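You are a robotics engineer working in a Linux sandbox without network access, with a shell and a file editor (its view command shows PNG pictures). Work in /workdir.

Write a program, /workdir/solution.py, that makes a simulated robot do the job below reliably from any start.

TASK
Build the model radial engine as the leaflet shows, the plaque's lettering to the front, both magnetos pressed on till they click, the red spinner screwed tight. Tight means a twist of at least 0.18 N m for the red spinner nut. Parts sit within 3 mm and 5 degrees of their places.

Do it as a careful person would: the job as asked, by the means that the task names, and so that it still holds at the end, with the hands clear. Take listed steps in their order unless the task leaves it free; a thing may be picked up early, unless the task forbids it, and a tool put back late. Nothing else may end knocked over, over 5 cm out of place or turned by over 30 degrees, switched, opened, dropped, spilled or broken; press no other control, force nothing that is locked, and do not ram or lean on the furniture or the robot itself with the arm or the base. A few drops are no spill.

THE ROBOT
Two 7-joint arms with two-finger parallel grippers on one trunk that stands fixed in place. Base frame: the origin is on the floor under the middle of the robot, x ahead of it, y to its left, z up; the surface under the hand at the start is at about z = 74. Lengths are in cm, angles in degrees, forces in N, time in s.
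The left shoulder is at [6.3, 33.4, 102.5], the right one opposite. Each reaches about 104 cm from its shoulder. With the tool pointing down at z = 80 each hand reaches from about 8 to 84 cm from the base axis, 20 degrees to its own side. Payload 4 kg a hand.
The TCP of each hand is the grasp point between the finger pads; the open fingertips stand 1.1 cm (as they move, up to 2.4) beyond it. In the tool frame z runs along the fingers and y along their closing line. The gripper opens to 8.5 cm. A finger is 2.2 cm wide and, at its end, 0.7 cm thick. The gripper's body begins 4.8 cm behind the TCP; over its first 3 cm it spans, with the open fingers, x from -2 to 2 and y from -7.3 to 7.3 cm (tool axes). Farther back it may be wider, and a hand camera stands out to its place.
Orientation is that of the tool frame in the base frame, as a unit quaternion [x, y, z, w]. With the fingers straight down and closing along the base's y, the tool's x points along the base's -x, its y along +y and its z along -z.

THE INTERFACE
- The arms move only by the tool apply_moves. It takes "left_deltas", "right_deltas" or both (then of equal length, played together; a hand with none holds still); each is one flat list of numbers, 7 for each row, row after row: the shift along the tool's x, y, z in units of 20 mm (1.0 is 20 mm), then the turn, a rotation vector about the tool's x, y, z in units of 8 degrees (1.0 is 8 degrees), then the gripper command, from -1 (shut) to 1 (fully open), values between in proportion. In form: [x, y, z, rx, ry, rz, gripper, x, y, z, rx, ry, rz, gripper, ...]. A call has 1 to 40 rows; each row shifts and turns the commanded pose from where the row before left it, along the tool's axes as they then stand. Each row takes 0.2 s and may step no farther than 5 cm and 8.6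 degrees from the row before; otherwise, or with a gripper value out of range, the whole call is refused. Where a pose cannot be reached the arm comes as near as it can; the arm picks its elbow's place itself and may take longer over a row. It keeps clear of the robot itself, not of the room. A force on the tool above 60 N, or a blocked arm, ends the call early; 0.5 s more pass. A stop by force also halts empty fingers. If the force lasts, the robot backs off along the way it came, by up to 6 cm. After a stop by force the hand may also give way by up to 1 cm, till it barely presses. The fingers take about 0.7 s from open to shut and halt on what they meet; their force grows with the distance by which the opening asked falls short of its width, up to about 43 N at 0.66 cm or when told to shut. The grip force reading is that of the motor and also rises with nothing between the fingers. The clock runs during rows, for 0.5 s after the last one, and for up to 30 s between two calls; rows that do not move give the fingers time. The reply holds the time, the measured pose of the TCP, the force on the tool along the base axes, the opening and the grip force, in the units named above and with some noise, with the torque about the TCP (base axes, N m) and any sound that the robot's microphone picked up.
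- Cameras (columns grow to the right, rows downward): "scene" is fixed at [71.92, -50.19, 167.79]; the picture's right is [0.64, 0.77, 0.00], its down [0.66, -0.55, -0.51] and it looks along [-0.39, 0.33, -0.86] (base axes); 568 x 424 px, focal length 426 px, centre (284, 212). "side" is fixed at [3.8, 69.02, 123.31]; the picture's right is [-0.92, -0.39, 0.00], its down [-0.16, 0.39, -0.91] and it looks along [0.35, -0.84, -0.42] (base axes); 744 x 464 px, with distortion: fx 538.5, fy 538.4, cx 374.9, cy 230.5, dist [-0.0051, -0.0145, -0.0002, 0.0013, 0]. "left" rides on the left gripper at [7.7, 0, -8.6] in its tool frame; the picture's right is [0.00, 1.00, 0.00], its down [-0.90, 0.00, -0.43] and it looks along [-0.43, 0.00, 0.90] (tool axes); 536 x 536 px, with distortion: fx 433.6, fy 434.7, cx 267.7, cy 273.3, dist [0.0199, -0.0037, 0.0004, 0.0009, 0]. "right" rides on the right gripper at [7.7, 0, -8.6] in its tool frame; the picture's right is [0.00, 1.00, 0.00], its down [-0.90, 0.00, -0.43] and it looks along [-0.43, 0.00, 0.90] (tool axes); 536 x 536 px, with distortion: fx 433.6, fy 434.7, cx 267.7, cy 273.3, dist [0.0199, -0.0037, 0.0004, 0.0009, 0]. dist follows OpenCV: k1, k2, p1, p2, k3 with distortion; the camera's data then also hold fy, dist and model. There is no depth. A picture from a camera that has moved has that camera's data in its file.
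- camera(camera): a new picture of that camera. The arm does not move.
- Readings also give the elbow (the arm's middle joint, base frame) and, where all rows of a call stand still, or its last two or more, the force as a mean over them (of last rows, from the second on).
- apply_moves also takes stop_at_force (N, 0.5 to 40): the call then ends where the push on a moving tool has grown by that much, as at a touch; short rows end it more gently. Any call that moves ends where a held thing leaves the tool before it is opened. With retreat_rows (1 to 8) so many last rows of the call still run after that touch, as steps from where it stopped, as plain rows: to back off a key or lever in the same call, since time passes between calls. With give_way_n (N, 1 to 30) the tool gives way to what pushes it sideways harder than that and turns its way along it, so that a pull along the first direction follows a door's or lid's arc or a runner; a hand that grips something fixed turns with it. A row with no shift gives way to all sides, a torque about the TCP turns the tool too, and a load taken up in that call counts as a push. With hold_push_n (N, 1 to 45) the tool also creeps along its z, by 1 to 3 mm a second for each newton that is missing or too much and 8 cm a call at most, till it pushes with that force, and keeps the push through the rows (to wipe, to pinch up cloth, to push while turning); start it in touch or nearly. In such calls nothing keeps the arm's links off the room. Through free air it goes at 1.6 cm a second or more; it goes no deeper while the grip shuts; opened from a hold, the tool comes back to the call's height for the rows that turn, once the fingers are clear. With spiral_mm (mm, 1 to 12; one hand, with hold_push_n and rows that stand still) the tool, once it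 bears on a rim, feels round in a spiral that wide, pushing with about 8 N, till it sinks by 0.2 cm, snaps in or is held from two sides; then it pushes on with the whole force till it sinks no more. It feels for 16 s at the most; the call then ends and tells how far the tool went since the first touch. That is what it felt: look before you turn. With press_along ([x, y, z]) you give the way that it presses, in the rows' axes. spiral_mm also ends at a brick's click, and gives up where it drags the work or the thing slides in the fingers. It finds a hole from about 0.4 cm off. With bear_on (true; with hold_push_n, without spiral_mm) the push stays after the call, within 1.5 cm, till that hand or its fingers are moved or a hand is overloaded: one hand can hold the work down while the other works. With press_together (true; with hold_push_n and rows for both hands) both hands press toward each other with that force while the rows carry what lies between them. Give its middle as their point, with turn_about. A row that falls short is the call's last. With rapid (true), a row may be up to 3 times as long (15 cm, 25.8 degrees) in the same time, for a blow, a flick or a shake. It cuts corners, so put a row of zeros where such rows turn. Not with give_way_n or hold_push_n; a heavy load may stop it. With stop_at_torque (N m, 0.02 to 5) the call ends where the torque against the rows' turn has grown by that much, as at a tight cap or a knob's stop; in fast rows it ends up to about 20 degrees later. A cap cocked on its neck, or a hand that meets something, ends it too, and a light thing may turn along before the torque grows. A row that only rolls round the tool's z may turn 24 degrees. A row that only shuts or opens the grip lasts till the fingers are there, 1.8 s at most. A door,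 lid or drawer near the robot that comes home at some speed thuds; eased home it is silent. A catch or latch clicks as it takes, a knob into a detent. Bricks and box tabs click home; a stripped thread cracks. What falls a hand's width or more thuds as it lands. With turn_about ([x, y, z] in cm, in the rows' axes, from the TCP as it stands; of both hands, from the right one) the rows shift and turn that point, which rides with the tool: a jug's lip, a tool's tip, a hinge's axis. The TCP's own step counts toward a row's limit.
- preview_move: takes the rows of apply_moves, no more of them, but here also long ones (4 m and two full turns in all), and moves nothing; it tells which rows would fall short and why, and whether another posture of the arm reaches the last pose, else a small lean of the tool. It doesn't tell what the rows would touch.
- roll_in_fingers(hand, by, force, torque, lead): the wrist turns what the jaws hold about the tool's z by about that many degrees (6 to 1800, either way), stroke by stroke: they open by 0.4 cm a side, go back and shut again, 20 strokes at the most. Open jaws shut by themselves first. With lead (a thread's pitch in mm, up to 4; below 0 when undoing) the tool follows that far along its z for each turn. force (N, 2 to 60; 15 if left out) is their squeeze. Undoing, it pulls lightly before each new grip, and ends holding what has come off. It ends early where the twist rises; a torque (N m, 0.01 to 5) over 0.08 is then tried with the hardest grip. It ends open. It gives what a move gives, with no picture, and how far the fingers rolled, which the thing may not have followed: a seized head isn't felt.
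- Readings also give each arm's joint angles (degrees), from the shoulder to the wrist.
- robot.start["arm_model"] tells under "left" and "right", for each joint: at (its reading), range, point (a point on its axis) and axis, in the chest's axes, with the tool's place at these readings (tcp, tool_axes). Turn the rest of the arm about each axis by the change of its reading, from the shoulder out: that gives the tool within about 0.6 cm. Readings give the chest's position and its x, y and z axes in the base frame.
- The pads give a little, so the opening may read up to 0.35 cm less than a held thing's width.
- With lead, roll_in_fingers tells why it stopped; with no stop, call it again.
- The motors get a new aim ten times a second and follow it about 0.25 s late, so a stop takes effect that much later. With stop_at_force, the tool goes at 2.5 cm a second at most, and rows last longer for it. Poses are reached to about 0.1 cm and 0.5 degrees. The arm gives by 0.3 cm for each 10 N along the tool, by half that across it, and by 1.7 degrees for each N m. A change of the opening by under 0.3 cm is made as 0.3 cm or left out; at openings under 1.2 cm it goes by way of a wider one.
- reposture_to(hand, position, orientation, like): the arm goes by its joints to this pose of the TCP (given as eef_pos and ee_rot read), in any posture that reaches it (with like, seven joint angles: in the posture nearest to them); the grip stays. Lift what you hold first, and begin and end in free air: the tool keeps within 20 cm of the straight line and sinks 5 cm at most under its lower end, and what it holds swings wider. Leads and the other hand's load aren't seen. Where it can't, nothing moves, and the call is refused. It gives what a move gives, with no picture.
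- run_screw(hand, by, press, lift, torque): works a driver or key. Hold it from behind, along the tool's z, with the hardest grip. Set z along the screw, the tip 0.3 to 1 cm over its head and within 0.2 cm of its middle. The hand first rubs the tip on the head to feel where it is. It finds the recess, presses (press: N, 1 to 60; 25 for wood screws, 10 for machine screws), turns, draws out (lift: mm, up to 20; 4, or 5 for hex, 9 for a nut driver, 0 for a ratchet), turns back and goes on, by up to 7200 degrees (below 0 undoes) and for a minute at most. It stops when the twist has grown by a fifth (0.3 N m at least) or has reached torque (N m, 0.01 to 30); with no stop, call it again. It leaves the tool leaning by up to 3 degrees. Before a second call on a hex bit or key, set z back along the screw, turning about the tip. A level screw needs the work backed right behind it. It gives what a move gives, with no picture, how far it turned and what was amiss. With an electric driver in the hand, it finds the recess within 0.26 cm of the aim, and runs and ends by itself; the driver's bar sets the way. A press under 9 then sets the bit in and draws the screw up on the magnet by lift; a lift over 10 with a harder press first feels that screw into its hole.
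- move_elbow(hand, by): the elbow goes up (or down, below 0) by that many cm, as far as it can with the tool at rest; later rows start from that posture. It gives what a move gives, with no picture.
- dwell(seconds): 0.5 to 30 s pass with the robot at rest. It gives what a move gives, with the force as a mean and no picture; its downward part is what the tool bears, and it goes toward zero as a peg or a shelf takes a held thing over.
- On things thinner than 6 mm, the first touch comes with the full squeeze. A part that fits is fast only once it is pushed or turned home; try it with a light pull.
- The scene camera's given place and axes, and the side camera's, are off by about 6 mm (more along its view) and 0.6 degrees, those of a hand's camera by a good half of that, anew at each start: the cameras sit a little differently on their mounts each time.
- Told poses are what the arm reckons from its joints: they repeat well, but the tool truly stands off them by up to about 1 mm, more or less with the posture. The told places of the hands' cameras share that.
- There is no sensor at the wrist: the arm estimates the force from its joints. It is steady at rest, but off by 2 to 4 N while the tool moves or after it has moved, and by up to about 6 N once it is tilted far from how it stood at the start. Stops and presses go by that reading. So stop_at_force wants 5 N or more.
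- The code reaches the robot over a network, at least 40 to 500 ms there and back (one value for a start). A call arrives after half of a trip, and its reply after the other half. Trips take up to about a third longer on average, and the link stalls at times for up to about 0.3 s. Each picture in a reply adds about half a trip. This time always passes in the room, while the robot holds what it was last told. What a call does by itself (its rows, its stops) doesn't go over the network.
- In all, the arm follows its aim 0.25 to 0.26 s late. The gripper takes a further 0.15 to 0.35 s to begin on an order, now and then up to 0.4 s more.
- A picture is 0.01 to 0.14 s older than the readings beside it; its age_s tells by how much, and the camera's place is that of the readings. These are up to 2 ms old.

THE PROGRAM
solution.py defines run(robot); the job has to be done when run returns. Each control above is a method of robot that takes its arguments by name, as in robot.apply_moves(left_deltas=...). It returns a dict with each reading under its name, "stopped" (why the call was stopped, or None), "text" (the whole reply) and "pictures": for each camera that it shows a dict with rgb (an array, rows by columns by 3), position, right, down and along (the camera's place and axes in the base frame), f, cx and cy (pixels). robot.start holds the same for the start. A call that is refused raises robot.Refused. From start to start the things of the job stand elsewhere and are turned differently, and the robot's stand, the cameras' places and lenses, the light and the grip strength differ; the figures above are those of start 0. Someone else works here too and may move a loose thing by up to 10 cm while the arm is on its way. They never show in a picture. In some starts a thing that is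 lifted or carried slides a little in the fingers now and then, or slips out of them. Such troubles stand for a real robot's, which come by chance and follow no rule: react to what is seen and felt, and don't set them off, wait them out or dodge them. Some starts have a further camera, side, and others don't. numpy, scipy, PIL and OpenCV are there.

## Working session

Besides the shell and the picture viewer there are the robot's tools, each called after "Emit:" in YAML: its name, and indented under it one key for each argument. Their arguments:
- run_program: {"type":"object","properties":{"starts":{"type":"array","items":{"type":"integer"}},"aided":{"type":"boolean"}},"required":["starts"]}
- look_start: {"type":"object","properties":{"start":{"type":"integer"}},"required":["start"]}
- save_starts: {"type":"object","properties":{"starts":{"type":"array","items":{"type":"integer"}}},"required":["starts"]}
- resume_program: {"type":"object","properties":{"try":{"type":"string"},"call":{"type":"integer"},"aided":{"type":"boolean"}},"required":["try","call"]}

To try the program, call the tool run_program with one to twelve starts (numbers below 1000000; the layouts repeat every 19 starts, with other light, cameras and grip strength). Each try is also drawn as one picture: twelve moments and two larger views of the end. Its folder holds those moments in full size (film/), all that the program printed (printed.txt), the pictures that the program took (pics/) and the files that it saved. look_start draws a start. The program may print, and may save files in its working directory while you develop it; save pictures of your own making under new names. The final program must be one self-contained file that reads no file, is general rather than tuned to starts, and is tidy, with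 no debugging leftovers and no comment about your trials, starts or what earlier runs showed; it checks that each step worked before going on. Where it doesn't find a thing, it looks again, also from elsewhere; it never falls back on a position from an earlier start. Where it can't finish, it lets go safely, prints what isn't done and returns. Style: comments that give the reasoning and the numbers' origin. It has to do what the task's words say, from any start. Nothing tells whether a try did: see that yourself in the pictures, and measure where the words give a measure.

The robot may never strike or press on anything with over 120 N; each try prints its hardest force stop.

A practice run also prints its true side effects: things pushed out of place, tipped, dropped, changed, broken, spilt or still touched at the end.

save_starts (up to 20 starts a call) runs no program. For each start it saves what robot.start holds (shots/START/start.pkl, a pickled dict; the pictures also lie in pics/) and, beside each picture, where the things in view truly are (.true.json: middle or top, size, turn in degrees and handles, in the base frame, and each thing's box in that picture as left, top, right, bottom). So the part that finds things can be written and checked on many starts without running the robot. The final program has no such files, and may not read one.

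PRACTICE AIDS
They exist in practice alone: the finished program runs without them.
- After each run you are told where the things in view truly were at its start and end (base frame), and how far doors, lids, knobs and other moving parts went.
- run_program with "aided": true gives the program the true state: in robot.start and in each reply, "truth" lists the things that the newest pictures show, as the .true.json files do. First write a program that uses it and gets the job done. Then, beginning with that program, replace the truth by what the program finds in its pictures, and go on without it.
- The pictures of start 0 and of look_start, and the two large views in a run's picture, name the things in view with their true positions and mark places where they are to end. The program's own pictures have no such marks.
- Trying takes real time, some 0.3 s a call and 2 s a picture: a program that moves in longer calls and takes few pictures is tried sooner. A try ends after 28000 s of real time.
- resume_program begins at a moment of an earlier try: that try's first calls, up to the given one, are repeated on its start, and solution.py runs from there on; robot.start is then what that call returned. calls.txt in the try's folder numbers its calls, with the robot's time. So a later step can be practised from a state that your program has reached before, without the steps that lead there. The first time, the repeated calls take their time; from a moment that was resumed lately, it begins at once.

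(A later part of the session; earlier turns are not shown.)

```bash
cd /workdir; cat src/p30_view.py
```

```text
# ---------------------------------------------------------------------------
# Pictures, and fitting shapes to them
# ---------------------------------------------------------------------------

def sample(image, uv):
    uv = uv.astype(np.float32)
    return cv2.remap(image, uv[..., 0], uv[..., 1], cv2.INTER_LINEAR, borderMode=cv2.BORDER_REPLICATE)


def faint_edge(colour):
    """The change per pixel that counts as half an edge: about three times the cameras' grain."""
    return 2.5 + 0.03 * colour.mean(-1)


# The hand cameras in the tool's frame, from the task: they look 25.5 degrees in toward the fingers.
CAMERA_SLANT = 25.5
CAMERA = pose([7.68, 0, -8.6], rot(Y * -CAMERA_SLANT) @ rot(UP * 90))


# Ranges of brightness, red less green and green less blue, taken from pictures of the kit after
# balancing them on the bench top. Outside its ranges a colour fades away over COLOUR_FADE.
COLOURS = {"black": ((0, 0.36), (-1, 1), (-1, 1)), "steel": ((0.4, 3), (-0.03, 0.06), (-0.07, 0.06)),
           "slate": ((0.35, 1.1), (-0.1, -0.03), (-0.15, -0.07)), "walnut": ((0.15, 0.62), (0.09, 0.35), (-0.03, 0.12)),
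           "wood": ((0.55, 1.4), (0.11, 0.22), (0.14, 0.28)), "brass": ((0.3, 3), (0.08, 0.31), (0.32, 0.7)),
           "brown": ((0.45, 1.1), (0.29, 0.42), (0.18, 0.32)), "yellow": ((0.7, 3), (0.08, 0.25), (0.42, 0.8)),
           "maroon": ((0.2, 0.7), (0.28, 0.58), (-0.02, 0.19)), "red": ((0.4, 1.5), (0.56, 1), (-0.05, 0.17))}
COLOUR_FADE = np.float32([0.14, 0.04, 0.04])


class Mount:
    """How a hand camera truly sits: a small pose, in its own axes, after the one that is told."""

    def __init__(self):
        self.error = np.eye(4)
        self.offsets = []  # told place of the camera less the one that follows from the told tool
        self.white = np.ones(3)  # the colour in which it shows the bench top


class View:
    """One picture with its camera."""

    def __init__(self, picture, mount, tool=None, gap=None):
        self.rgb = np.asarray(picture["rgb"], np.uint8)
        self.mount = mount
        axes = np.c_[picture["right"], picture["down"], picture["along"]]
        self.told = pose(picture["position"], Rotation.from_matrix(axes).as_matrix())
        self.focal = np.array([picture["f"], picture.get("fy", picture["f"])], float)
        self.centre = np.array([picture["cx"], picture["cy"]], float)
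        self.dist = np.array(picture.get("dist", np.zeros(5)), float)
        self.size = np.array(self.rgb.shape[1::-1])
        self.tone = cv2.GaussianBlur(self.rgb.astype(np.float32), (0, 0), 0.6)
        self.free = np.ones(self.rgb.shape[:2], np.uint8)  # 0 where the fingers hide the scene
        if tool is not None:
            # The two disagree by a steady millimetre or so. Less that, the camera's is the finer reading.
            mount.offsets.append((self.told - tool @ CAMERA)[:3, 3])
            self.told = shifted(self.told, -np.median(mount.offsets, axis=0))
            self.tool = self.told @ inv(CAMERA)
            for corners in finger_boxes(gap, 0.12):
                self.mask(apply(self.tool, corners))
        self._cues = {}

    def mask(self, corners, border=1):
        """Leave out what lies behind these base-frame points."""
        outline = cv2.convexHull(self.project(corners)[0].round().astype(np.int32))
        cv2.fillConvexPoly(self.free, outline, 0)
        cv2.polylines(self.free, [outline], True, 0, 2 * border)

    def without(self, hulls):
        """The same view with these convex things left out."""
        view = copy.copy(self)
        view.free, view._cues = self.free.copy(), {}
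        for corners in hulls:
            view.mask(corners)
        return view

    @property
    def camera(self):
        return self.told @ self.mount.error

    def project(self, points):
        """Pixels of base-frame points (OpenCV's lens model, in complex numbers), and the points in the camera's frame."""
        camera = self.camera
        local = (points - camera[:3, 3]) @ camera[:3, :3]
        ray = local[..., :1] + 1j * local[..., 1:2]
        ray /= np.maximum(local[..., 2:], np.abs(ray) / 2 + 0.01)
        k1, k2, p1, p2, k3 = self.dist
        r2 = ray.real ** 2 + ray.imag ** 2
        bent = ray * (1 + r2 * (k1 + r2 * (k2 + r2 * k3)) + ray * complex(p2, -p1)) + 2 * r2 * complex(p2, p1)
        return bent.view(float) * self.focal + self.centre, local

    def shows(self, uv, border=4):
        inside = (uv > border) & (uv < self.size - 1 - border)
        return inside[..., 0] & inside[..., 1] & (self.free.take(self.index(uv), mode="clip") > 0)

    def index(self, uv):
        return np.round(uv).astype(int) @ [1, self.size[0]]

    def colour(self, name):
        """For each pixel, how well it has this colour (0..1)."""
        if name not in self._cues:
            rgb = self.tone / np.float32(self.mount.white)
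            value = rgb.max(-1) + 1
            traits = np.dstack([value / np.percentile(value[self.free > 0], 80), -np.diff(rgb) / value[..., None]])
            low, high = np.float32(COLOURS[name]).T
            self._cues[name] = np.clip(1 - (np.maximum(low - traits, traits - high) / COLOUR_FADE).max(-1), 0, 1) * self.free
        return self._cues[name]

    def edges(self, reach):
        """For 8 directions of the normal and each pixel, the worth of the best such edge within reach (px)."""
        if reach not in self._cues:
            du, dv = (cv2.Sobel(self.tone, cv2.CV_32F, *order, scale=1 / 8) for order in ((1, 0), (0, 1)))
            change = [((du * c + dv * s) ** 2).sum(-1) for c, s, _ in np.float32(flat(np.arange(8) * 22.5))]
            disc = cv2.getStructuringElement(cv2.MORPH_ELLIPSE, (2 * reach + 1,) * 2)
            worth = [change[k] / (change[k] + 10 * change[k - 4] + faint_edge(self.tone) ** 2) for k in range(8)]
            self._cues[reach] = np.stack([cv2.blur(cv2.dilate(w * self.free, disc), (reach | 1,) * 2) for w in worth])
        return self._cues[reach]

    def trace(self, rows, T):
        """Contour samples of a shape at pose T: base points, pixels, camera points, normals, weights."""
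        points = apply(T, rows[:, :3])
        uv, local = self.project(points)
        run = self.project(points + 0.01 * rows[:, 3:6] @ T[:3, :3].T)[0] - uv
        length = norm(run, axis=1) * local[:, 2] / (0.01 * self.focal[0])  # edges seen end-on count less
        weight = rows[:, 6] * np.clip(length, 0, 1) * self.shows(uv)
        return points, uv, local, unit(run)[:, ::-1] * [1, -1], weight

    def crossings(self, uv, normal, reach):
        """The edges that cross each sample's normal within reach: offsets (px), contrast and worth (0..1)."""
        steps = np.arange(-np.ceil(reach) - 1, np.ceil(reach) + 1.25, 0.5)
        line = uv[:, None] + steps[:, None] * normal[:, None]
        aside = (normal[:, ::-1] * [1, -1])[:, None]
        left, middle, right = (sample(self.tone, line + k * aside) for k in (-1, 0, 1))
        profile = (left + middle + right) / 3
        across = norm(profile[:, 2:] - profile[:, :-2], axis=2)
        along = norm(right - left, axis=2)[:, 2:-2] / 2
        before, here, after = across[:, :-2], across[:, 1:-1], across[:, 2:]
        offset = steps[2:-2] + np.clip(0.25 * (after - before) / np.maximum(2 * here - before - after, 1e-6), -0.5, 0.5)
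        worth = here ** 2 / (here ** 2 + 6 * along ** 2 + faint_edge(profile[:, 2:-2]) ** 2)
        return offset, here, worth * ((here >= before) & (here > after))

    def nearest_edges(self, uv, normal, reach):
        """For each sample the offset and worth of the likeliest edge."""
        offset, contrast, worth = self.crossings(uv, normal, reach)
        best = np.arange(len(uv)), (worth * contrast ** 0.25 * np.exp(-1.5 * (offset / reach) ** 2)).argmax(1)
        return offset[best], worth[best]

    def on_edges(self, uv, normal):
        """How well each sample lies on an edge that stands out from those beside it (0..1)."""
        offset, contrast, worth = self.crossings(uv, normal, 5)
        return (worth * np.sqrt(contrast / (contrast.max(1, keepdims=True) + 1e-6)) * np.exp(-0.8 * offset ** 2)).max(1)


# How far a fit may stray from its first guess: x, y, z in cm, then turns about them in degrees.
FREE = (1, 1, 1, 20, 20, 20)
LEVEL = (1, 1, 0.02, 1e-3, 1e-3, 20)
FIXED = (1e-4,) * 6


Fit = collections.namedtuple("Fit", "T score size")


def fit(shape, T, views, slack=FREE, reaches=(5, 4, 3, 2, 2), held=False, calibrate=False):
    """Pull a shape's contours onto the edges of several pictures (robust Gauss-Newton).

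    With held, T is a pose in the tool's frame. With calibrate, the mount of the views' camera is
    fitted too. Returns the pose and the share of the contours that lies on edges.
    """
    frames = [view.tool if held else np.eye(4) for view in views]
    mount = views[0].mount
    # The mount is off by about 3.5 mm and 0.35 degrees, as the task states.
    sigma = np.array([*slack, *((0.35,) * 6 if calibrate else (1e-5,) * 6)], float)
    strayed = np.r_[np.zeros(6), mount.error[:3, 3], rotvec(mount.error)] * calibrate
    for k, reach in enumerate(reaches):
        if k in (0, len(reaches) // 2):
            contours = [shape.contours(apply(inv(F @ T), view.camera[:3, 3])) for view, F in zip(views, frames)]
        slopes, offsets, weights = [np.zeros((0, 12))], [[]], [[]]
        for view, F, rows in zip(views, frames, contours):
            points, uv, local, normal, weight = view.trace(rows, F @ T)
            if not weight.any():
                continue
            offset, worth = view.nearest_edges(uv, normal, reach)
            depth = np.maximum(local[:, 2:], 1)
            in_camera = np.c_[normal, -(normal * local[:, :2] / depth).sum(1)] * view.focal[0] / depth
            in_frame = in_camera @ view.camera[:3, :3].T @ F[:3, :3]
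            lever = apply(inv(F), points) - T[:3, 3]
            slopes.append(np.c_[in_frame, np.radians(np.cross(lever, in_frame)),
                                -in_camera, -np.radians(np.cross(local, in_camera))])
            offsets.append(offset)
            weights.append(weight * worth)
        J, offset, weight = np.concatenate(slopes), np.concatenate(offsets), np.concatenate(weights)
        step = np.zeros(12)
        for _ in range(4):
            w = weight / (1 + ((offset - J @ step) / (0.35 * reach)) ** 2) ** 2
            step = np.linalg.solve((J.T * w) @ J + np.diag(sigma ** -2), (J.T * w) @ offset - strayed / sigma ** 2)
        strayed += step
        T = turned(shifted(T, step[:3]), step[3:6])
        if calibrate:
            mount.error = mount.error @ pose(step[6:9], rot(step[9:]))
    met, total = 0.0, 10.0  # a few samples that count as missed keep a mere glimpse from scoring well
    for view, F, rows in zip(views, frames, contours):
        _, uv, _, normal, weight = view.trace(rows, F @ T)
        if weight.any():
            # Each picture counts by the direction that it bears out worst, so a board's edge is no match.
            facing = weight[:, None] * ((normal @ flat(np.arange(0, 180, 30.0))[:, :2].T) ** 2 + 0.1)
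            met += weight.sum() * (view.on_edges(uv, normal) @ facing / facing.sum(0)).min()
            total += weight.sum()
    return Fit(T, met / total, total)
```

```bash
cd /workdir; cat src/p40_find.py
```

```text
# ---------------------------------------------------------------------------
# Finding things whose place is not known
# ---------------------------------------------------------------------------

def rests(rolls, pitches=(0,)):
    return [rot(Y * pitch) @ rot(X * roll) for roll in rolls for pitch in pitches]


WASHER_RESTS = rests((0, 18, 36, 65, 90))  # flat, leaning on a board's edge, on its side
ROUND_RESTS = WASHER_RESTS + rests((107, 155, 180))
# For each thing: the colour that betrays it, the middle and radius of that patch, and the ways it may lie.
# Plainer things come later, when the others can no longer be taken for them.
CLUES = {"stand": ("walnut", (2.4, 0, DECK), 7, rests([0])),
         "board": ("wood", (0, 0, BOARD), 11, rests([0])),
         "propeller": ("brown", (0, 0, 0.7), 1.4, rests((0, -30, 30))),
         "front cover": ("slate", (0, 0, 1.8), 3, rests((0, 180, -10, 10)) + rests([0], (-10, 10))),
         "spinner": ("red", (0, 0, 1.4), 1.3, ROUND_RESTS + rests((122, 138))),
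         "cylinder": ("black", (2, 0, 0), 1.3, rests(range(0, 360, 45), (0, -18, 18)) + rests([0], [-90])),
         "magneto": ("maroon", (0, 0, 1.8), 0.8, ROUND_RESTS),
         "cam gear": ("brass", (0, 0, 0.7), 1.8, ROUND_RESTS),
         "plaque": ("brass", (0, 0, 1.4), 1.8, rests([0], (0, 90, -90))),
         "thrust collar": ("brass", (0, 0, 0.5), 1, WASHER_RESTS),
         "nose case": ("steel", (0, 0, 1.5), 1.3, ROUND_RESTS),
         "hub plate": ("steel", (0, 0, 0.5), 1.3, WASHER_RESTS)}
ROUND = ("spinner", "magneto", "cam gear", "thrust collar", "nose case", "hub plate")
SURE = 0.27  # true matches score 0.35 to 0.8, false ones less than 0.25


def bench_colour(views):
    """The colour of the pale bench top, which fills much of a survey picture, scaled to a mean of 1."""
    pixels = np.concatenate([view.tone[::6, ::6].reshape(-1, 3) for view in views])
    pixels = pixels[(pixels.min(1) > np.percentile(pixels.min(1), 60)) & (pixels.max(1) < 250)]
    colour = np.median(np.r_[pixels / pixels.mean(1, keepdims=True), [np.ones(3)]], axis=0)
    return colour / colour.mean()


def front_edge(views):
    """The x at which the dark floor ends and the bench begins."""
    xs = np.arange(8, 60, 0.25)
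    places = grid(xs, np.arange(-45, 45), [BENCH]).reshape(len(xs), -1, 3)
    dark, seen = 1.0, 1.0
    for view in views:
        uv = view.project(places)[0]
        dark, seen = dark + (sample(view.colour("black"), uv) * view.shows(uv)).sum(1), seen + view.shows(uv).sum(1)
    return xs[np.argmin((dark / seen)[4:] - (dark / seen)[:-4]) + 2]


def colour_match(shape, T, views, held=False):
    """The share of a shape's paint that the pictures show where it should be."""
    shares = []
    for view in views:
        at = view.tool @ T if held else T
        for colour, points in shape.sketch(apply(inv(at), view.camera[:3, 3]))[1]:
            uv = view.project(apply(at, points))[0]
            if view.shows(uv).any():
                shares.append(sample(view.colour(colour), uv[None, view.shows(uv)]).mean())
    return np.mean(shares) if shares else 0.0


def merit(found):
    """Of two fits that score alike, the better is the one that accounts for more edges, or stands upright."""
    return found.score * found.size ** 0.35 * (1 + 0.12 * (found.T[2, 2] > 0.95))


def best_fit(shape, guesses, views, slack=FREE, reaches=(6, 5, 4, 3, 2, 2), held=False, likely=lambda T: 1):
    """The best of the fits from several guesses, scored by its edges and colours together."""
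    fits = (fit(shape, T, views, slack, reaches, held) for T in guesses)
    return max((Fit(T, share * likely(T) * min(1, 0.4 + colour_match(shape, T, views, held)) / shape.crispness, size)
                for T, share, size in fits), key=merit)


def patches(name, views, allowed, step=0.3):
    """Places on the bench, likeliest first, where the thing's colour shows among corners or curves."""
    colour, _, radius, _ = CLUES[name]
    places = np.dstack(np.meshgrid(np.arange(8, 95, step), np.arange(-75, 70, step), [BENCH + 1.8], indexing="ij"))
    total, count = 0, 0.3
    for view in views:
        uv = view.project(places)[0]
        weight = view.shows(uv) * unit(view.camera[:3, 3] - places)[..., 2] ** 6 * 10  # steep views see best
        cue = sample(view.colour(colour), uv)
        if radius < 5:
            edges = np.stack([cv2.GaussianBlur(sample(e, uv), (0, 0), radius / step * 0.7) for e in view.edges(1)])
            cue = cue * np.sort(edges, axis=0)[2]
        total, count = total + weight * cue, count + weight
    inner, outer = (cv2.GaussianBlur(total / count * allowed(places), (0, 0), k * radius / step) for k in (0.7, 1.6))
    strength = inner - outer * (radius < 5)
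    peaks = (strength == ndimage.maximum_filter(strength, 9)) & (strength > 0.1 * strength.max() + 1e-3)
    return places[peaks][np.argsort(-strength[peaks])]


def guesses(name, shape, place, views, grounds):
    """Slide sketches of the thing over the pictures round a place, in every way that it may lie; best first."""
    _, middle, radius, ways = CLUES[name]
    step = 0.22 + 0.06 * radius
    shifts = grid(*[np.arange(-6, 7) * step] * 2, [0])
    size = norm(shape.hull[:, :2] - middle[:2], axis=1).max()
    slides = [view.index(view.project(place + shifts)[0] - view.project(place)[0])[:, None] for view in views]
    found = []
    for way in ways:
        yaws = [0] if name in ROUND and abs(way[2, 2]) > 0.99 else span(0, 360, np.degrees(1.7 * step / size))[1:]
        for yaw, ground in itertools.product(yaws, grounds):
            T = pose([*place[:2], ground - ((shape.hull - middle) @ way[2]).min()], rot(UP * yaw) @ way) @ pose(-np.array(middle))
            score = 0.03 * len(views) * (way[2, 2] > 0.999)  # most things stand upright
            for view, slide in zip(views, slides):
                rows, paints = shape.sketch(apply(inv(T), view.camera[:3, 3]))
                _, uv, _, normal, weight = view.trace(rows, T)
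                maps = view.edges(round(0.7 * step * view.focal[0] / norm(place - view.camera[:3, 3])))
                direction = np.round(bearing(normal) / 22.5).astype(int) % 8
                score = score + maps.take(slide + view.index(uv) + direction * maps[0].size, mode="clip") @ weight / (weight.sum() + 5)
                for colour, points in paints:
                    pixels = slide + view.index(view.project(apply(T, points))[0])
                    score = score + 0.3 * view.colour(colour).take(pixels, mode="clip").mean(1) / len(paints)
            found.append((score.max(), shifted(T, shifts[score.argmax()])))
    return [T for _, T in sorted(found, key=lambda guess: -guess[0])]


class Thing:
    def __init__(self, name, T, shape=None):
        self.name, self.T, self.shape = name, T, shape or SHAPES[name]
        self.tried = []  # tool poses with which it could not be picked up

    @property
    def middle(self):
        return apply(self.T, self.shape.middle)

    @property
    def hull(self):
        return apply(self.T, self.shape.hull)

    @property
    def tilt(self):
        return angle(self.T[:3, 2], UP)

    def distance(self, points):
        return self.shape.distance_at(self.T, points)


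class Bench:
    """What is known of the bench and of the things on it."""

    def __init__(self, front):
        self.front = front
        self.stand = Thing("stand", None, stand_shape())  # its shape takes in each part that is fitted
        self.boards, self.fixtures, self.loose = [], [], []
        self.seats = {name: list(seats) for name, seats in SEATS.items()}  # those that are still empty
        self.overhead = [drum(1.5, 3, 6.5), drum(4.1, 7, CASE_TOP)]  # what may hide a loose part, in the stand's frame
        self.phantoms = []  # places where a close look did not bear out a far one

    def fill(self, name, seat):
        """Note that a part is on this seat."""
        shape = BLADES if name == "propeller" else SHAPES[name]
        self.seats[name] = [other for other in self.seats[name] if other is not seat]
        self.stand.shape.add(shape, seat, drawn=name != "cylinder")
        if seat[2, 3] > GROOVE_TOP:
            self.overhead.append(apply(seat, shape.hull))

    def unobstructed(self, views, height=BENCH):
        """The views less the parts of the engine that may hide a thing at this height."""
        hulls = self.overhead * bool(height < BENCH + 7)
        if height < BENCH + SHAFT_TOP:
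            hulls.append(drum(0.42, max(height - BENCH, CASE_TOP), SHAFT_TOP))
        return [view.without(apply(self.stand.T, hull) for hull in hulls) for view in views]

    def but(self, thing):
        """The bench as it would be without the thing."""
        bench = copy.copy(self)
        bench.loose = [other for other in self.loose if other is not thing]
        return bench

    def ground(self, points):
        """The height of the bench, board or stand's deck under each point."""
        level = points * [1, 1, 0] + UP * (BENCH + BOARD / 2)
        heights = [(board.distance(level) < 0) * BOARD for board in self.boards]
        return BENCH + np.max(heights + [(STAND.distance_at(self.stand.T, level) < 0) * DECK], axis=0)

    def height(self, shape, T):
        """How far the shape's lowest point is over the ground."""
        points = apply(T, shape.hull)
        inward = points + 0.25 * unit(apply(T, shape.middle) - points)  # it may touch the side of a board
        return (points[:, 2] - self.ground(inward)).min()

    def room(self, points, but=None):
        """Each point's distance from the nearest thing."""
        return np.min([thing.distance(points) for thing in [self.stand, *self.fixtures, *self.loose] if thing is not but], axis=0)

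    def beyond(self, points):
        """How far each point is behind, to the left of and to the right of the boards."""
        corners = np.concatenate([apply(board.T, board.shape.hull) for board in self.boards])
        return points[..., 0] - corners[:, 0].max(), points[..., 1] - corners[:, 1].max(), corners[:, 1].min() - points[..., 1]

    def seeing(self, place, radius, views):
        """The three nearest views that show the place with this much around it."""
        def distance(view):
            return norm(view.camera[:3, 3] - place)
        return sorted((view for view in views if view.shows(view.project(place)[0], min(radius * view.focal[0] / distance(view), 90))),
                      key=distance)[:3]

    def find_big(self, name, shape, views, most_views):
        """Fits of the stand or a board, best first."""
        fits = []
        for place in patches(name, views, lambda places: places[..., 0] > self.front + 1)[:4]:
            seeing = self.seeing(place, 11, views)[:most_views]
            # Where much of it is hidden, its middle may be well off that of the patch.
            for near in [place, *(place + 5.5 * flat(np.arange(0, 360, 60)))] if seeing else []:
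                fits.append(best_fit(shape, guesses(name, shape, near, seeing, [BENCH])[:8], seeing, LEVEL, (12, 9, 7, 5, 4, 3, 2, 2)))
                if any(found.score > 1.5 * SURE for found in fits):
                    break
        return sorted(fits, key=lambda found: -found.score)

    def identify(self, name, place, views, known=None):
        """The best fit of a part round this place; it should rest on the ground, and outside the other things."""
        shape, others = SHAPES[name], [thing for thing in [self.stand, *self.loose] if thing is not known]

        def likely(T):
            core = apply(T, (shape.hull + shape.middle) / 2)
            resting = 0.6 + 0.4 / (1 + (self.height(shape, T) / 0.45) ** 4) if T[2, 3] < BENCH + 7 else 1
            return resting * all(other.distance(core).min() > -0.1 for other in others)
        grounds = np.unique(self.ground(place + flat(np.arange(0, 360, 45.0)) * 2.5))
        starts = guesses(name, shape, place, views, grounds)[:8] + ([known.T] if known else [])
        found = best_fit(shape, starts, views, likely=likely)
        if found.score < 0.4 * SURE:
            return found
        # It may have settled on the wrong one of two edges that run side by side.
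        return best_fit(shape, [found.T, *(shifted(found.T, 0.25 * flat(a)) for a in range(0, 360, 90))], views, likely=likely)

    def find_missing(self, views, stray):
        """Add the parts that are needed and not yet known, up to this far behind the boards."""
        def allowed(places):
            behind, left, right = self.beyond(places)
            return (places[..., 0] > self.front) & (behind < stray) & (np.maximum(left, right) < stray + 6) & (self.room(places) > 0.6)
        views = self.unobstructed(views)
        for name in CLUES:
            missing = len(self.seats.get(name, ())) - sum(thing.name == name for thing in self.loose)
            fits = []
            for place in patches(name, views, allowed)[:missing + 4] if missing > 0 else []:
                seeing = self.seeing(place, 2.5, views)
                if seeing:
                    fits.append(self.identify(name, place, seeing))
                if CLUES[name][0] != "steel" and sum(found.score > 1.5 * SURE for found in fits) > missing - (missing == 1):
                    break  # steel is too common a colour to stop at the first good match
            self.debug = getattr(self, "debug", {}); self.debug[name] = fits
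            for T, score, _ in sorted(fits, key=merit, reverse=True):
                thing = Thing(name, T)
                doubt = 1 + 0.4 * any(norm(thing.middle - place) < 1.5 for place in self.phantoms)
                if missing and score > SURE * doubt and self.room(thing.middle[None])[0] > 0.5:
                    self.loose.append(thing)
                    missing -= 1
```

```bash
cd /workdir; cat src/p50_hand.py src/p60_plan.py
```

```text
# ---------------------------------------------------------------------------
# Moving an arm
# ---------------------------------------------------------------------------

TRAVEL = BENCH + SHAFT_TOP + 6.5  # at this height of the TCP, what hangs 4.5 cm below it clears the shaft
PARK = np.array([38, 44, TRAVEL + 6])  # of the left hand; the right one's is opposite
TOUCH = 6  # N; the force reading wanders by up to 4 N while the arm moves


class Trouble(Exception):
    """A step did not work."""


class Lost(Trouble):
    """A part has gone missing near a place."""

    def __init__(self, why, place):
        super().__init__(why)
        self.place = place


def attitude(yaw, lean=(0, 0, 0)):
    """Fingers down and the camera facing this bearing, then leaned by a level rotation vector."""
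    return rot(lean) @ rot(UP * yaw) @ np.diag([-1.0, 1, -1])


def yaw_and_lean(T):
    lean = swing(-UP, T[:3, 2])
    return bearing(rot(-lean) @ -T[:3, 0]), lean


def viewpoint(target, distance, yaw, slant=CAMERA_SLANT):
    """The tool pose from which the camera looks at the target, this far from straight down."""
    R = attitude(yaw, flat(yaw - 90) * (slant - CAMERA_SLANT))
    return pose(target - R @ apply(CAMERA, UP * distance), R)


class Hand:
    def __init__(self, robot, side):
        self.robot, self.side = robot, side
        self.sign = 1 if side == "left" else -1
        model = robot.start["arm_model"][side]
        joints = np.array(model["point"])
        self.shoulder = np.array(robot.start["chest position"]) + [*joints[0, :2], joints[1, 2]]
        self.upper, self.fore = norm(joints[3] - joints[1]), norm(joints[5] - joints[3])
        self.neck = norm(model["tcp"] - joints[5])
        self.mount = Mount()
        self.command = 1.0
        self.carried = None  # the part in the fingers, with its pose in the tool's frame
        self.load = 0.0  # its width
        self.heard = ""
        self.read(robot.start)

    def read(self, reply):
        self.reply = reply
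        self.T = pose(reply[self.side + "_eef_pos"], Rotation.from_quat(reply[self.side + "_ee_rot"]).as_matrix())
        self.gap = reply[self.side + "_finger_gap"]
        self.force = np.array(reply[self.side + "_wrist_force"])
        self.joints = reply[self.side + "_joint angles"]
        self.heard += "".join(line for line in reply["text"].splitlines() if "heard" in line)
        return reply

    def arm(self, T):
        """Wrist and elbow for tool poses, with the elbow as high as it goes."""
        wrist = T[..., :3, 3] - self.neck * T[..., :3, 2]
        line, length = unit(wrist - self.shoulder), norm(wrist - self.shoulder, axis=-1, keepdims=True)
        along = np.clip((self.upper ** 2 - self.fore ** 2 + length ** 2) / (2 * length), 0, self.upper)
        return wrist, self.shoulder + along * line + np.sqrt(self.upper ** 2 - along ** 2) * unit(UP - line * line[..., 2:])

    def posture(self, T):
        """The arm's bearing and tilt, the bends of elbow and wrist, the wrist's swivel and the last joint's twist."""
        wrist, elbow = self.arm(T)
        upper, fore = elbow - self.shoulder, wrist - elbow
        hinge = np.cross(T[..., :3, 2], fore)
        twist = np.degrees(np.arctan2((hinge * T[..., :3, 0]).sum(-1), (hinge * T[..., :3, 1]).sum(-1)))
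        return (bearing(upper + fore), angle(upper, UP), angle(upper, fore), angle(fore, T[..., :3, 2]),
                angle(hinge, np.cross(upper + fore, UP)), twist)

    def strain(self, T):
        """A cost that rises near the stops of elbow (2, 145), wrist (117) and last joint (175); inf out of reach."""
        _, _, elbow, bend, swivel, twist = self.posture(T)
        spare = np.min([elbow - 16, 142.5 - elbow, 114 - bend, bend * np.cos(np.radians(swivel)) - 8], axis=0)
        return np.where(spare > 0, 3 / (3 + np.abs(spare)) + 0.1 * (twist / 180) ** 2 + (twist / 175) ** 24, np.inf)

    def eased(self, T):
        """The pose, leaned toward or away from the shoulder as little as it takes to reach it."""
        axis = unit(np.cross(T[:3, 3] - self.shoulder, UP))
        leans = (turned(T, axis * a) for a in sorted(range(-60, 61, 3), key=abs))
        return next((lean for lean in leans if np.isfinite(self.strain(lean))), T)

    def rows(self, poses, step, unwind):
        """Rows through the poses. They start from the measured pose, which takes out what the last move left."""
        rows, here, twist = [], self.T, self.sign * self.joints[6]
        for goal in poses:
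            start, (yaw0, lean0), (yaw1, lean1) = here, yaw_and_lean(here), yaw_and_lean(goal)
            spin = wrap(yaw1 - yaw0)
            twist += wrap(self.posture(goal)[0] - self.posture(start)[0]) - spin
            twist += wrap(self.posture(goal)[-1] - twist)
            if goal is unwind:  # go round the other way where the short way meets the last joint's stop
                spin, twist = spin + twist - wrap(twist), wrap(twist)
            n = int(max(apart(start, goal) / step, (abs(spin) + norm(lean1 - lean0)) / 8.4)) + 1
            for f in np.arange(1, n + 1) / n:
                there = pose(start[:3, 3] + f * (goal[:3, 3] - start[:3, 3]),
                             attitude(yaw0 + f * spin, lean0 + f * (lean1 - lean0)))
                delta = inv(here) @ there
                rows.append([*delta[:3, 3] / 2, *rotvec(delta) / 8, self.command])
                here = there
        return rows

    def still(self, count):
        return [[0] * 6 + [self.command]] * count

    def play(self, rows, **options):
        """Returns why the move was stopped, or None."""
        for i in range(0, len(rows), 40):
            deltas = {self.side + "_deltas": [float(x) for row in rows[i:i + 40] for x in row]}
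            if self.read(self.robot.apply_moves(**deltas, **options))["stopped"]:
                break
        if self.carried and (self.gap < max(self.load - 0.8, self.load / 3) or "left the tool" in self.reply["text"]):
            self.carried = None
            raise Lost("it slipped out of the fingers", self.T[:3, 3])
        return self.reply["stopped"]

    def feel(self, *poses, step=0.5, force=TOUCH):
        """Move until something is touched; tells whether it was."""
        return bool(self.play(self.rows(poses, step, None) + self.still(1), stop_at_force=force))

    def go(self, *poses, step=4.8, unwind=None):
        """Move through free air."""
        stopped = self.play(self.rows(poses, step, unwind) + self.still(1))
        if stopped:
            raise Trouble(stopped)

    def raised(self, T):
        low = apply(T, self.carried.hull)[:, 2].min() + 4.5 if self.carried else np.inf
        return self.eased(shifted(T, UP * max(0, TRAVEL - min(T[2, 3], low))))

    def travel(self, *way, gap=None):
        """Up, across above everything on the bench, and warily down along the way, with the fingers set to the gap."""
        over = self.raised(way[0])
        self.go(self.raised(self.T), over, unwind=over)
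        if gap:
            self.command = min(gap / 4.25 - 1, 1.0)
        if abs(self.joints[2]) > 30 or self.arm(over)[1][2] - self.reply[self.side + "_elbow"][2] > 1.5 or apart(self.T, over) > 1:
            # Left to itself the elbow drifts outward, where there is a wall, and the shoulder toward its stops.
            heading, tilt, elbow, bend, _, twist = (float(a) for a in self.posture(over))
            with contextlib.suppress(self.robot.Refused):
                self.read(self.robot.reposture_to(
                    hand=self.side, position=over[:3, 3].tolist(), orientation=Rotation.from_matrix(over[:3, :3]).as_quat().tolist(),
                    like=[-self.sign * heading, tilt, 0, elbow, 0, bend, self.sign * twist]))
        if (gap or apart(over, way[-1]) > 0.1) and self.feel(*way, force=10):
            raise Trouble("the hand touched something on its way down")

    def park(self):
        place = pose(PARK * [1, self.sign, 1], attitude(60 * self.sign))
        if apart(self.T, place) > 3:
            self.travel(place)

    def open_to(self, gap):
        self.command, self.carried = float(np.clip(gap / 4.25 - 1, -1, 1)), None
        self.play(self.still(3))

    def picture(self):
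        return View(self.robot.camera(camera=self.side)["pictures"][self.side], self.mount, self.T, self.gap)


# ---------------------------------------------------------------------------
# Choosing a grip that suits both where a part lies and where it is to go
# ---------------------------------------------------------------------------

# Where the pads may pinch each part: middle, closing axis, width, and a cost for the less good ones.
PINCHES = {
    "plaque": [((0, 0, 1.7), Y, 5.6, 0), ((0, 0, 2.0), X, 0.3, 1.2)],
    "cylinder": [((2.0, 0, 0), Y, 2.28, 0), ((2.2, 0, 0), Y, 2.28, 0.1), ((4.1, 0, 0), Y, 2.54, 1.2),  # fins, fins, head
                 ((3, 0, 0.3), X, 6.0, 0.5), ((2.3, 0, 0.15), UP, 2.58, 1.5)],
    "cam gear": [((0, 0, 0.42), X, 3.8, 0)],
    "front cover": [((0, 0, 1.15), flat(a), 7.2, 0) for a in range(0, 180, 15)],
    "magneto": [((0, 0, 1.2), X, 1.8, 0)],
    "nose case": [((0, 0, 0.5), X, 3.04, 0)],
    "thrust collar": [((0, 0, 0.55), X, 2.0, 0), ((0.4, 0, 0.5), UP, 1.0, 1.5)],
    "propeller": [((0, 0, 0.8), flat(a), 2.84, abs(a) / 40) for a in (0, -20, 20)],
    "hub plate": [((0, 0, 0.44), X, 2.8, 0), ((0.6, 0, 0.4), UP, 0.8, 1.5)],
    "spinner": [((0, 0, 0.5), X, 2.8, 0)]}
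# With the hand pitched by 27 degrees its camera looks straight down on the part and on its seat.
PITCHED = ("cylinder", "cam gear", "front cover")

Plan = collections.namedtuple("Plan", "cost hand thing spin held width aside goal seat")


def opening(width):
    return max(width + 0.8, 1.3)  # under 1.2 cm the fingers would go by way of a wider opening


def spins(name):
    """The turns about its own axis that leave a part as it was."""
    count = 24 if name in ROUND else 2 if name in ("front cover", "propeller") else 1
    return np.array([turn(UP * 360 * k / count) for k in range(count)])


@functools.lru_cache(None)
def grips(name):
    """All ways to hold a part: its poses in the tool's frame, their widths and their costs."""
    found = []
    for (middle, axis, width, cost), flip in itertools.product(PINCHES[name], (1, -1)[:1 + (len(spins(name)) == 1)]):
        down = Y if axis is UP else -UP
        pinch = pose(middle, np.c_[np.cross(flip * axis, down), flip * axis, down])
        for pitch in range(-180, 180, 6):
            pitched = pinch @ turn(Y * pitch)
            unhandy = min(((pitch - 27 * (name in PITCHED)) / 45) ** 2, 0.6)
            unhandy += 0.5 * (name == "cylinder" and pinch[0, 0] > 0.5)  # the camera should be on the flange's side
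            # A pitched pad may hold the part near its low corner; depth is how far the tips reach past the middle.
            corners = [(-1.06, 0.04), (1.06, 0.04)] * (name == "plaque" and axis is Y)  # all that it offers when it lies flat
            for aside, depth in [*itertools.product((0, -0.7, 0.7), (0, 0.12, 0.24, 0.37, 0.5, 0.8)), *corners]:
                found.append((inv(pitched @ pose([aside, 0, depth - fingertip(width)])), width,
                              cost + unhandy + 0.5 * abs(aside) + 0.35 / (depth + 0.25)))
    return tuple(np.array(column) for column in zip(*found))


def quick_cost(hand, tools, widths, floor=BENCH):
    """The part of a pose's cost that needs no look at the things around it. One row of tools for each width."""
    tips = tools[..., :3, 3] + tools[..., :3, 2] * fingertip(widths)[:, None, None]
    sag = 1.1 * np.abs(tools[..., 2, 0]) + (widths[:, None] / 2 + 0.7) * np.abs(tools[..., 2, 1])
    lean = angle(tools[..., :3, 2], -UP)
    possible = (lean < 67) & (np.abs(tools[..., 2, 1]) < 0.62) & (tips[..., 2] - sag > floor)
    for point in (tips, hand.arm(tools)[0]):
        possible &= norm(point[..., :2] - PARK[:2] * [1, -hand.sign], axis=-1) > 23  # room for the other, parked hand
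    cost = np.full(lean.shape, np.inf)
    across = np.maximum(-hand.sign * tips[..., 1] - 3, 0)  # each hand keeps to its own side where it can
    cost[possible] = hand.strain(tools[possible]) + ((lean / 55) ** 4 + 3 * tools[..., 2, 1] ** 2 + 0.08 * across)[possible]
    return cost


def crowding(bench, tool, width, thing, held, asides):
    """The cost of how near the hand comes to other things at a pose and on its way up, and that way's step aside."""
    hand = apply(tool, np.r_[finger_points(width, opening(width)), BODY])
    margin = np.r_[np.zeros(len(hand) - len(BODY)), np.full(len(BODY), 0.35)]

    def room(points):
        ground = np.min([points[:, 2] - BENCH, *(board.distance(points) for board in bench.boards)], axis=0)
        return np.minimum(bench.room(points, thing), ground + 0.1)  # the fingertips may graze the ground
    # A pad that catches the edge of a wider place holds the part at one point only.
    pads = grid(span(-1.22, 1.22, 0.5), [-width / 2, width / 2], fingertip(width) - span(0, 3.8, 0.2))
    if thing.shape.distance_at(held, pads).min() < -0.02 or thing.shape.distance_at(held, BODY).min() < 0.3:
        return np.inf, None
    if (room(hand) - margin).min() < 0.1:
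        return np.inf, None
    least = min((room(hand + UP * height) - margin).min() for height in (0.6, 1.8, 3))
    # The leaflet leans back from 3 cm behind the boards, and a 10 cm bin may stand 2.5 cm to their left.
    behind, left, right = bench.beyond(hand)
    high = hand[:, 2] - BENCH
    risk = np.maximum([(behind - 3 - 0.2 * high).max(), np.minimum(left - 2.5, 11 - high).max(), (right - 12).max()], 0).sum()
    load = np.r_[hand, apply(tool @ held, thing.shape.hull)]
    away = unit((tool - bench.stand.T)[:3, 3] * [1, 1, 0])
    for aside in asides if least > 0.1 else ():
        way = [UP * 3 + away * aside * f for f in (0.5, 1)] + [UP * height + away * aside for height in (7, 11, 15, 19)]
        if all(bench.stand.distance((load if len(asides) > 1 else hand) + shift).min() > 0.3 for shift in way):
            return 1.5 * max(0, 1 - least / 0.7) ** 2 + 0.3 * risk + 0.1 * aside, away * aside
    return np.inf, None


def plan_move(bench, hand, thing, goals, straight=False):
    """The cheapest way for a hand to take a thing to one of the goals (pose, cost, seat), or None.

    Costs start as lower bounds; the dearer check for room is made only on the choice that is cheapest so far.
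    """
    helds, widths, costs = grips(thing.name)
    turns = spins(thing.name)
    places = thing.T @ turns, np.array([goal[0] for goal in goals])
    tools = places[0] @ inv(helds)[:, None]
    taking = quick_cost(hand, tools, widths, thing.hull[:, 2].min()) + costs[:, None]
    taking += sum(0.8 * (norm((tools - tool)[..., :3, :3], axis=(-2, -1)) < 0.6) for tool in thing.tried)
    usable = np.isfinite(taking).any(1)
    if straight:  # the part's axis on the tool's, so that the wrist can turn it
        usable &= (helds[:, 2, 2] < -0.999) & (np.abs(helds[:, 0, 3]) < 0.01)
    helds, widths = helds[usable], widths[usable]
    if not (usable.any() and goals):
        return None
    tables = taking[usable], quick_cost(hand, places[1] @ inv(helds)[:, None], widths) + [goal[1] for goal in goals]
    totals, checked = tables[0].min(1) + tables[1].min(1), {}
    while np.isfinite(totals.min()) and len(checked) < 6000:
        g = totals.argmin()
        choice = [(end, g, tables[end][g].argmin()) for end in (0, 1)]
        for end, _, k in (key for key in choice if key not in checked):
            cost, checked[end, g, k] = crowding(bench, places[end][k] @ inv(helds[g]), widths[g], thing, helds[g], (0,) if end else (0, 4, 8))
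            tables[end][g, k] += cost
            totals[g] = tables[0][g].min() + tables[1][g].min()
            break
        else:
            goal, _, seat = goals[choice[1][2]]
            return Plan(totals[g], hand, thing, turns[choice[0][2]], helds[g], widths[g], checked[choice[0]], goal, seat)
    return None


def cheapest(plans):
    return min(filter(None, plans), key=lambda plan: plan.cost, default=None)


def seat_goals(bench, name):
    return [(bench.stand.T @ seat @ spin, 0, seat) for seat in bench.seats[name] for spin in spins(name)]


def plan_fitting(bench, hands, thing):
    """Straight from where it lies to its seat."""
    return cheapest(plan_move(bench, hand, thing, seat_goals(bench, thing.name), thing.name == "spinner") for hand in hands)


def free_spots(bench, hands, thing):
    """A few level places on or between the boards with room around them, and their costs."""
    places = grid(np.arange(bench.front + 8, 80, 1.5), np.arange(-50, 50, 1.5), [0])
    places = places[np.max(bench.beyond(places), axis=0) < -4]
    places[:, 2] = bench.ground(places)
    radius = min(thing.shape.radius, 4)
    rim = places[:, None] + flat(np.arange(0, 360, 30.0)) * (radius + 0.7)
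    room = np.min([bench.room(rim + UP * height, thing).min(1) for height in (0.6, 8.5)], axis=0)
    far = np.max([norm((places - hand.shoulder)[:, :2], axis=1) for hand in hands], axis=0)
    near = np.min([norm((places - hand.shoulder)[:, :2], axis=1) for hand in hands], axis=0)
    cost = 0.4 * np.maximum(4 - room, 0) + 0.08 * np.maximum(far - 58, 0) + 0.08 * np.maximum(36 - near, 0)
    cost[(np.ptp(bench.ground(rim), axis=1) > 0) | (room < 0.5) | (bench.room(places + UP * 0.6, thing) < radius * 0.7)] = np.inf
    spots = []
    while len(spots) < 4 and np.isfinite(cost.min()):
        spots.append((places[cost.argmin()], cost.min()))
        cost[norm(places - spots[-1][0], axis=1) < 9] = np.inf
    return spots


def spot_goals(bench, thing, spots, ways):
    goals = []
    for (spot, cost), way, yaw in itertools.product(spots, ways, range(0, 360, 30)):
        T = pose(spot, rot(UP * yaw) @ way) @ pose(-thing.shape.middle)
        T = shifted(T, -UP * bench.height(thing.shape, T))
        if bench.room(apply(T, thing.shape.hull), thing).min() > 1:
            goals.append((T, cost, None))
    return goals


def plan_setting_down(bench, hands, thing, out_of_the_way=None):
    """To a free spot, and as nearly upright as one grip allows, so that a second grip can do better."""
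    spots = [spot for spot in free_spots(bench, hands, thing)
             if out_of_the_way is None or norm(spot[0] - out_of_the_way.middle) > 10]
    # Let go at up to 28 degrees, a part drops onto its foot. One that lies on its back goes by way of its side.
    stages = [(0,), (-14, 14), (-28, 28)][:1 + 2 * bool(thing.tilt > 45)] + [(-90, 90)] * bool(thing.tilt > 45)
    for ways in [rests(rolls) for rolls in stages] + [[thing.T[:3, :3]]]:
        goals = spot_goals(bench, thing, spots, ways)
        for _ in range(4):
            plan = cheapest(plan_move(bench, hand, thing, goals) for hand in hands)
            if not plan:
                break
            after = Thing(thing.name, plan.goal)
            if out_of_the_way or after.tilt > 5 or plan_fitting(bench.but(thing), hands, after):
                return plan
            goals = [goal for goal in goals if norm(goal[0] - plan.goal) > 4]
    return None


def redirect(bench, plan, goals):
    """The plan with the cheapest of these goals that suits the grip it has, or None."""
    tools = np.array([goal[0] for goal in goals]).reshape(-1, 4, 4) @ inv(plan.held)
    costs = quick_cost(plan.hand, tools[None], np.array([plan.width]))[0] + [goal[1] for goal in goals]
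    for k in np.argsort(costs)[:np.isfinite(costs).sum()]:
        if np.isfinite(crowding(bench, tools[k], plan.width, plan.thing, plan.held, (0,))[0]):
            return plan._replace(goal=goals[k][0], seat=goals[k][2])
    return None
```

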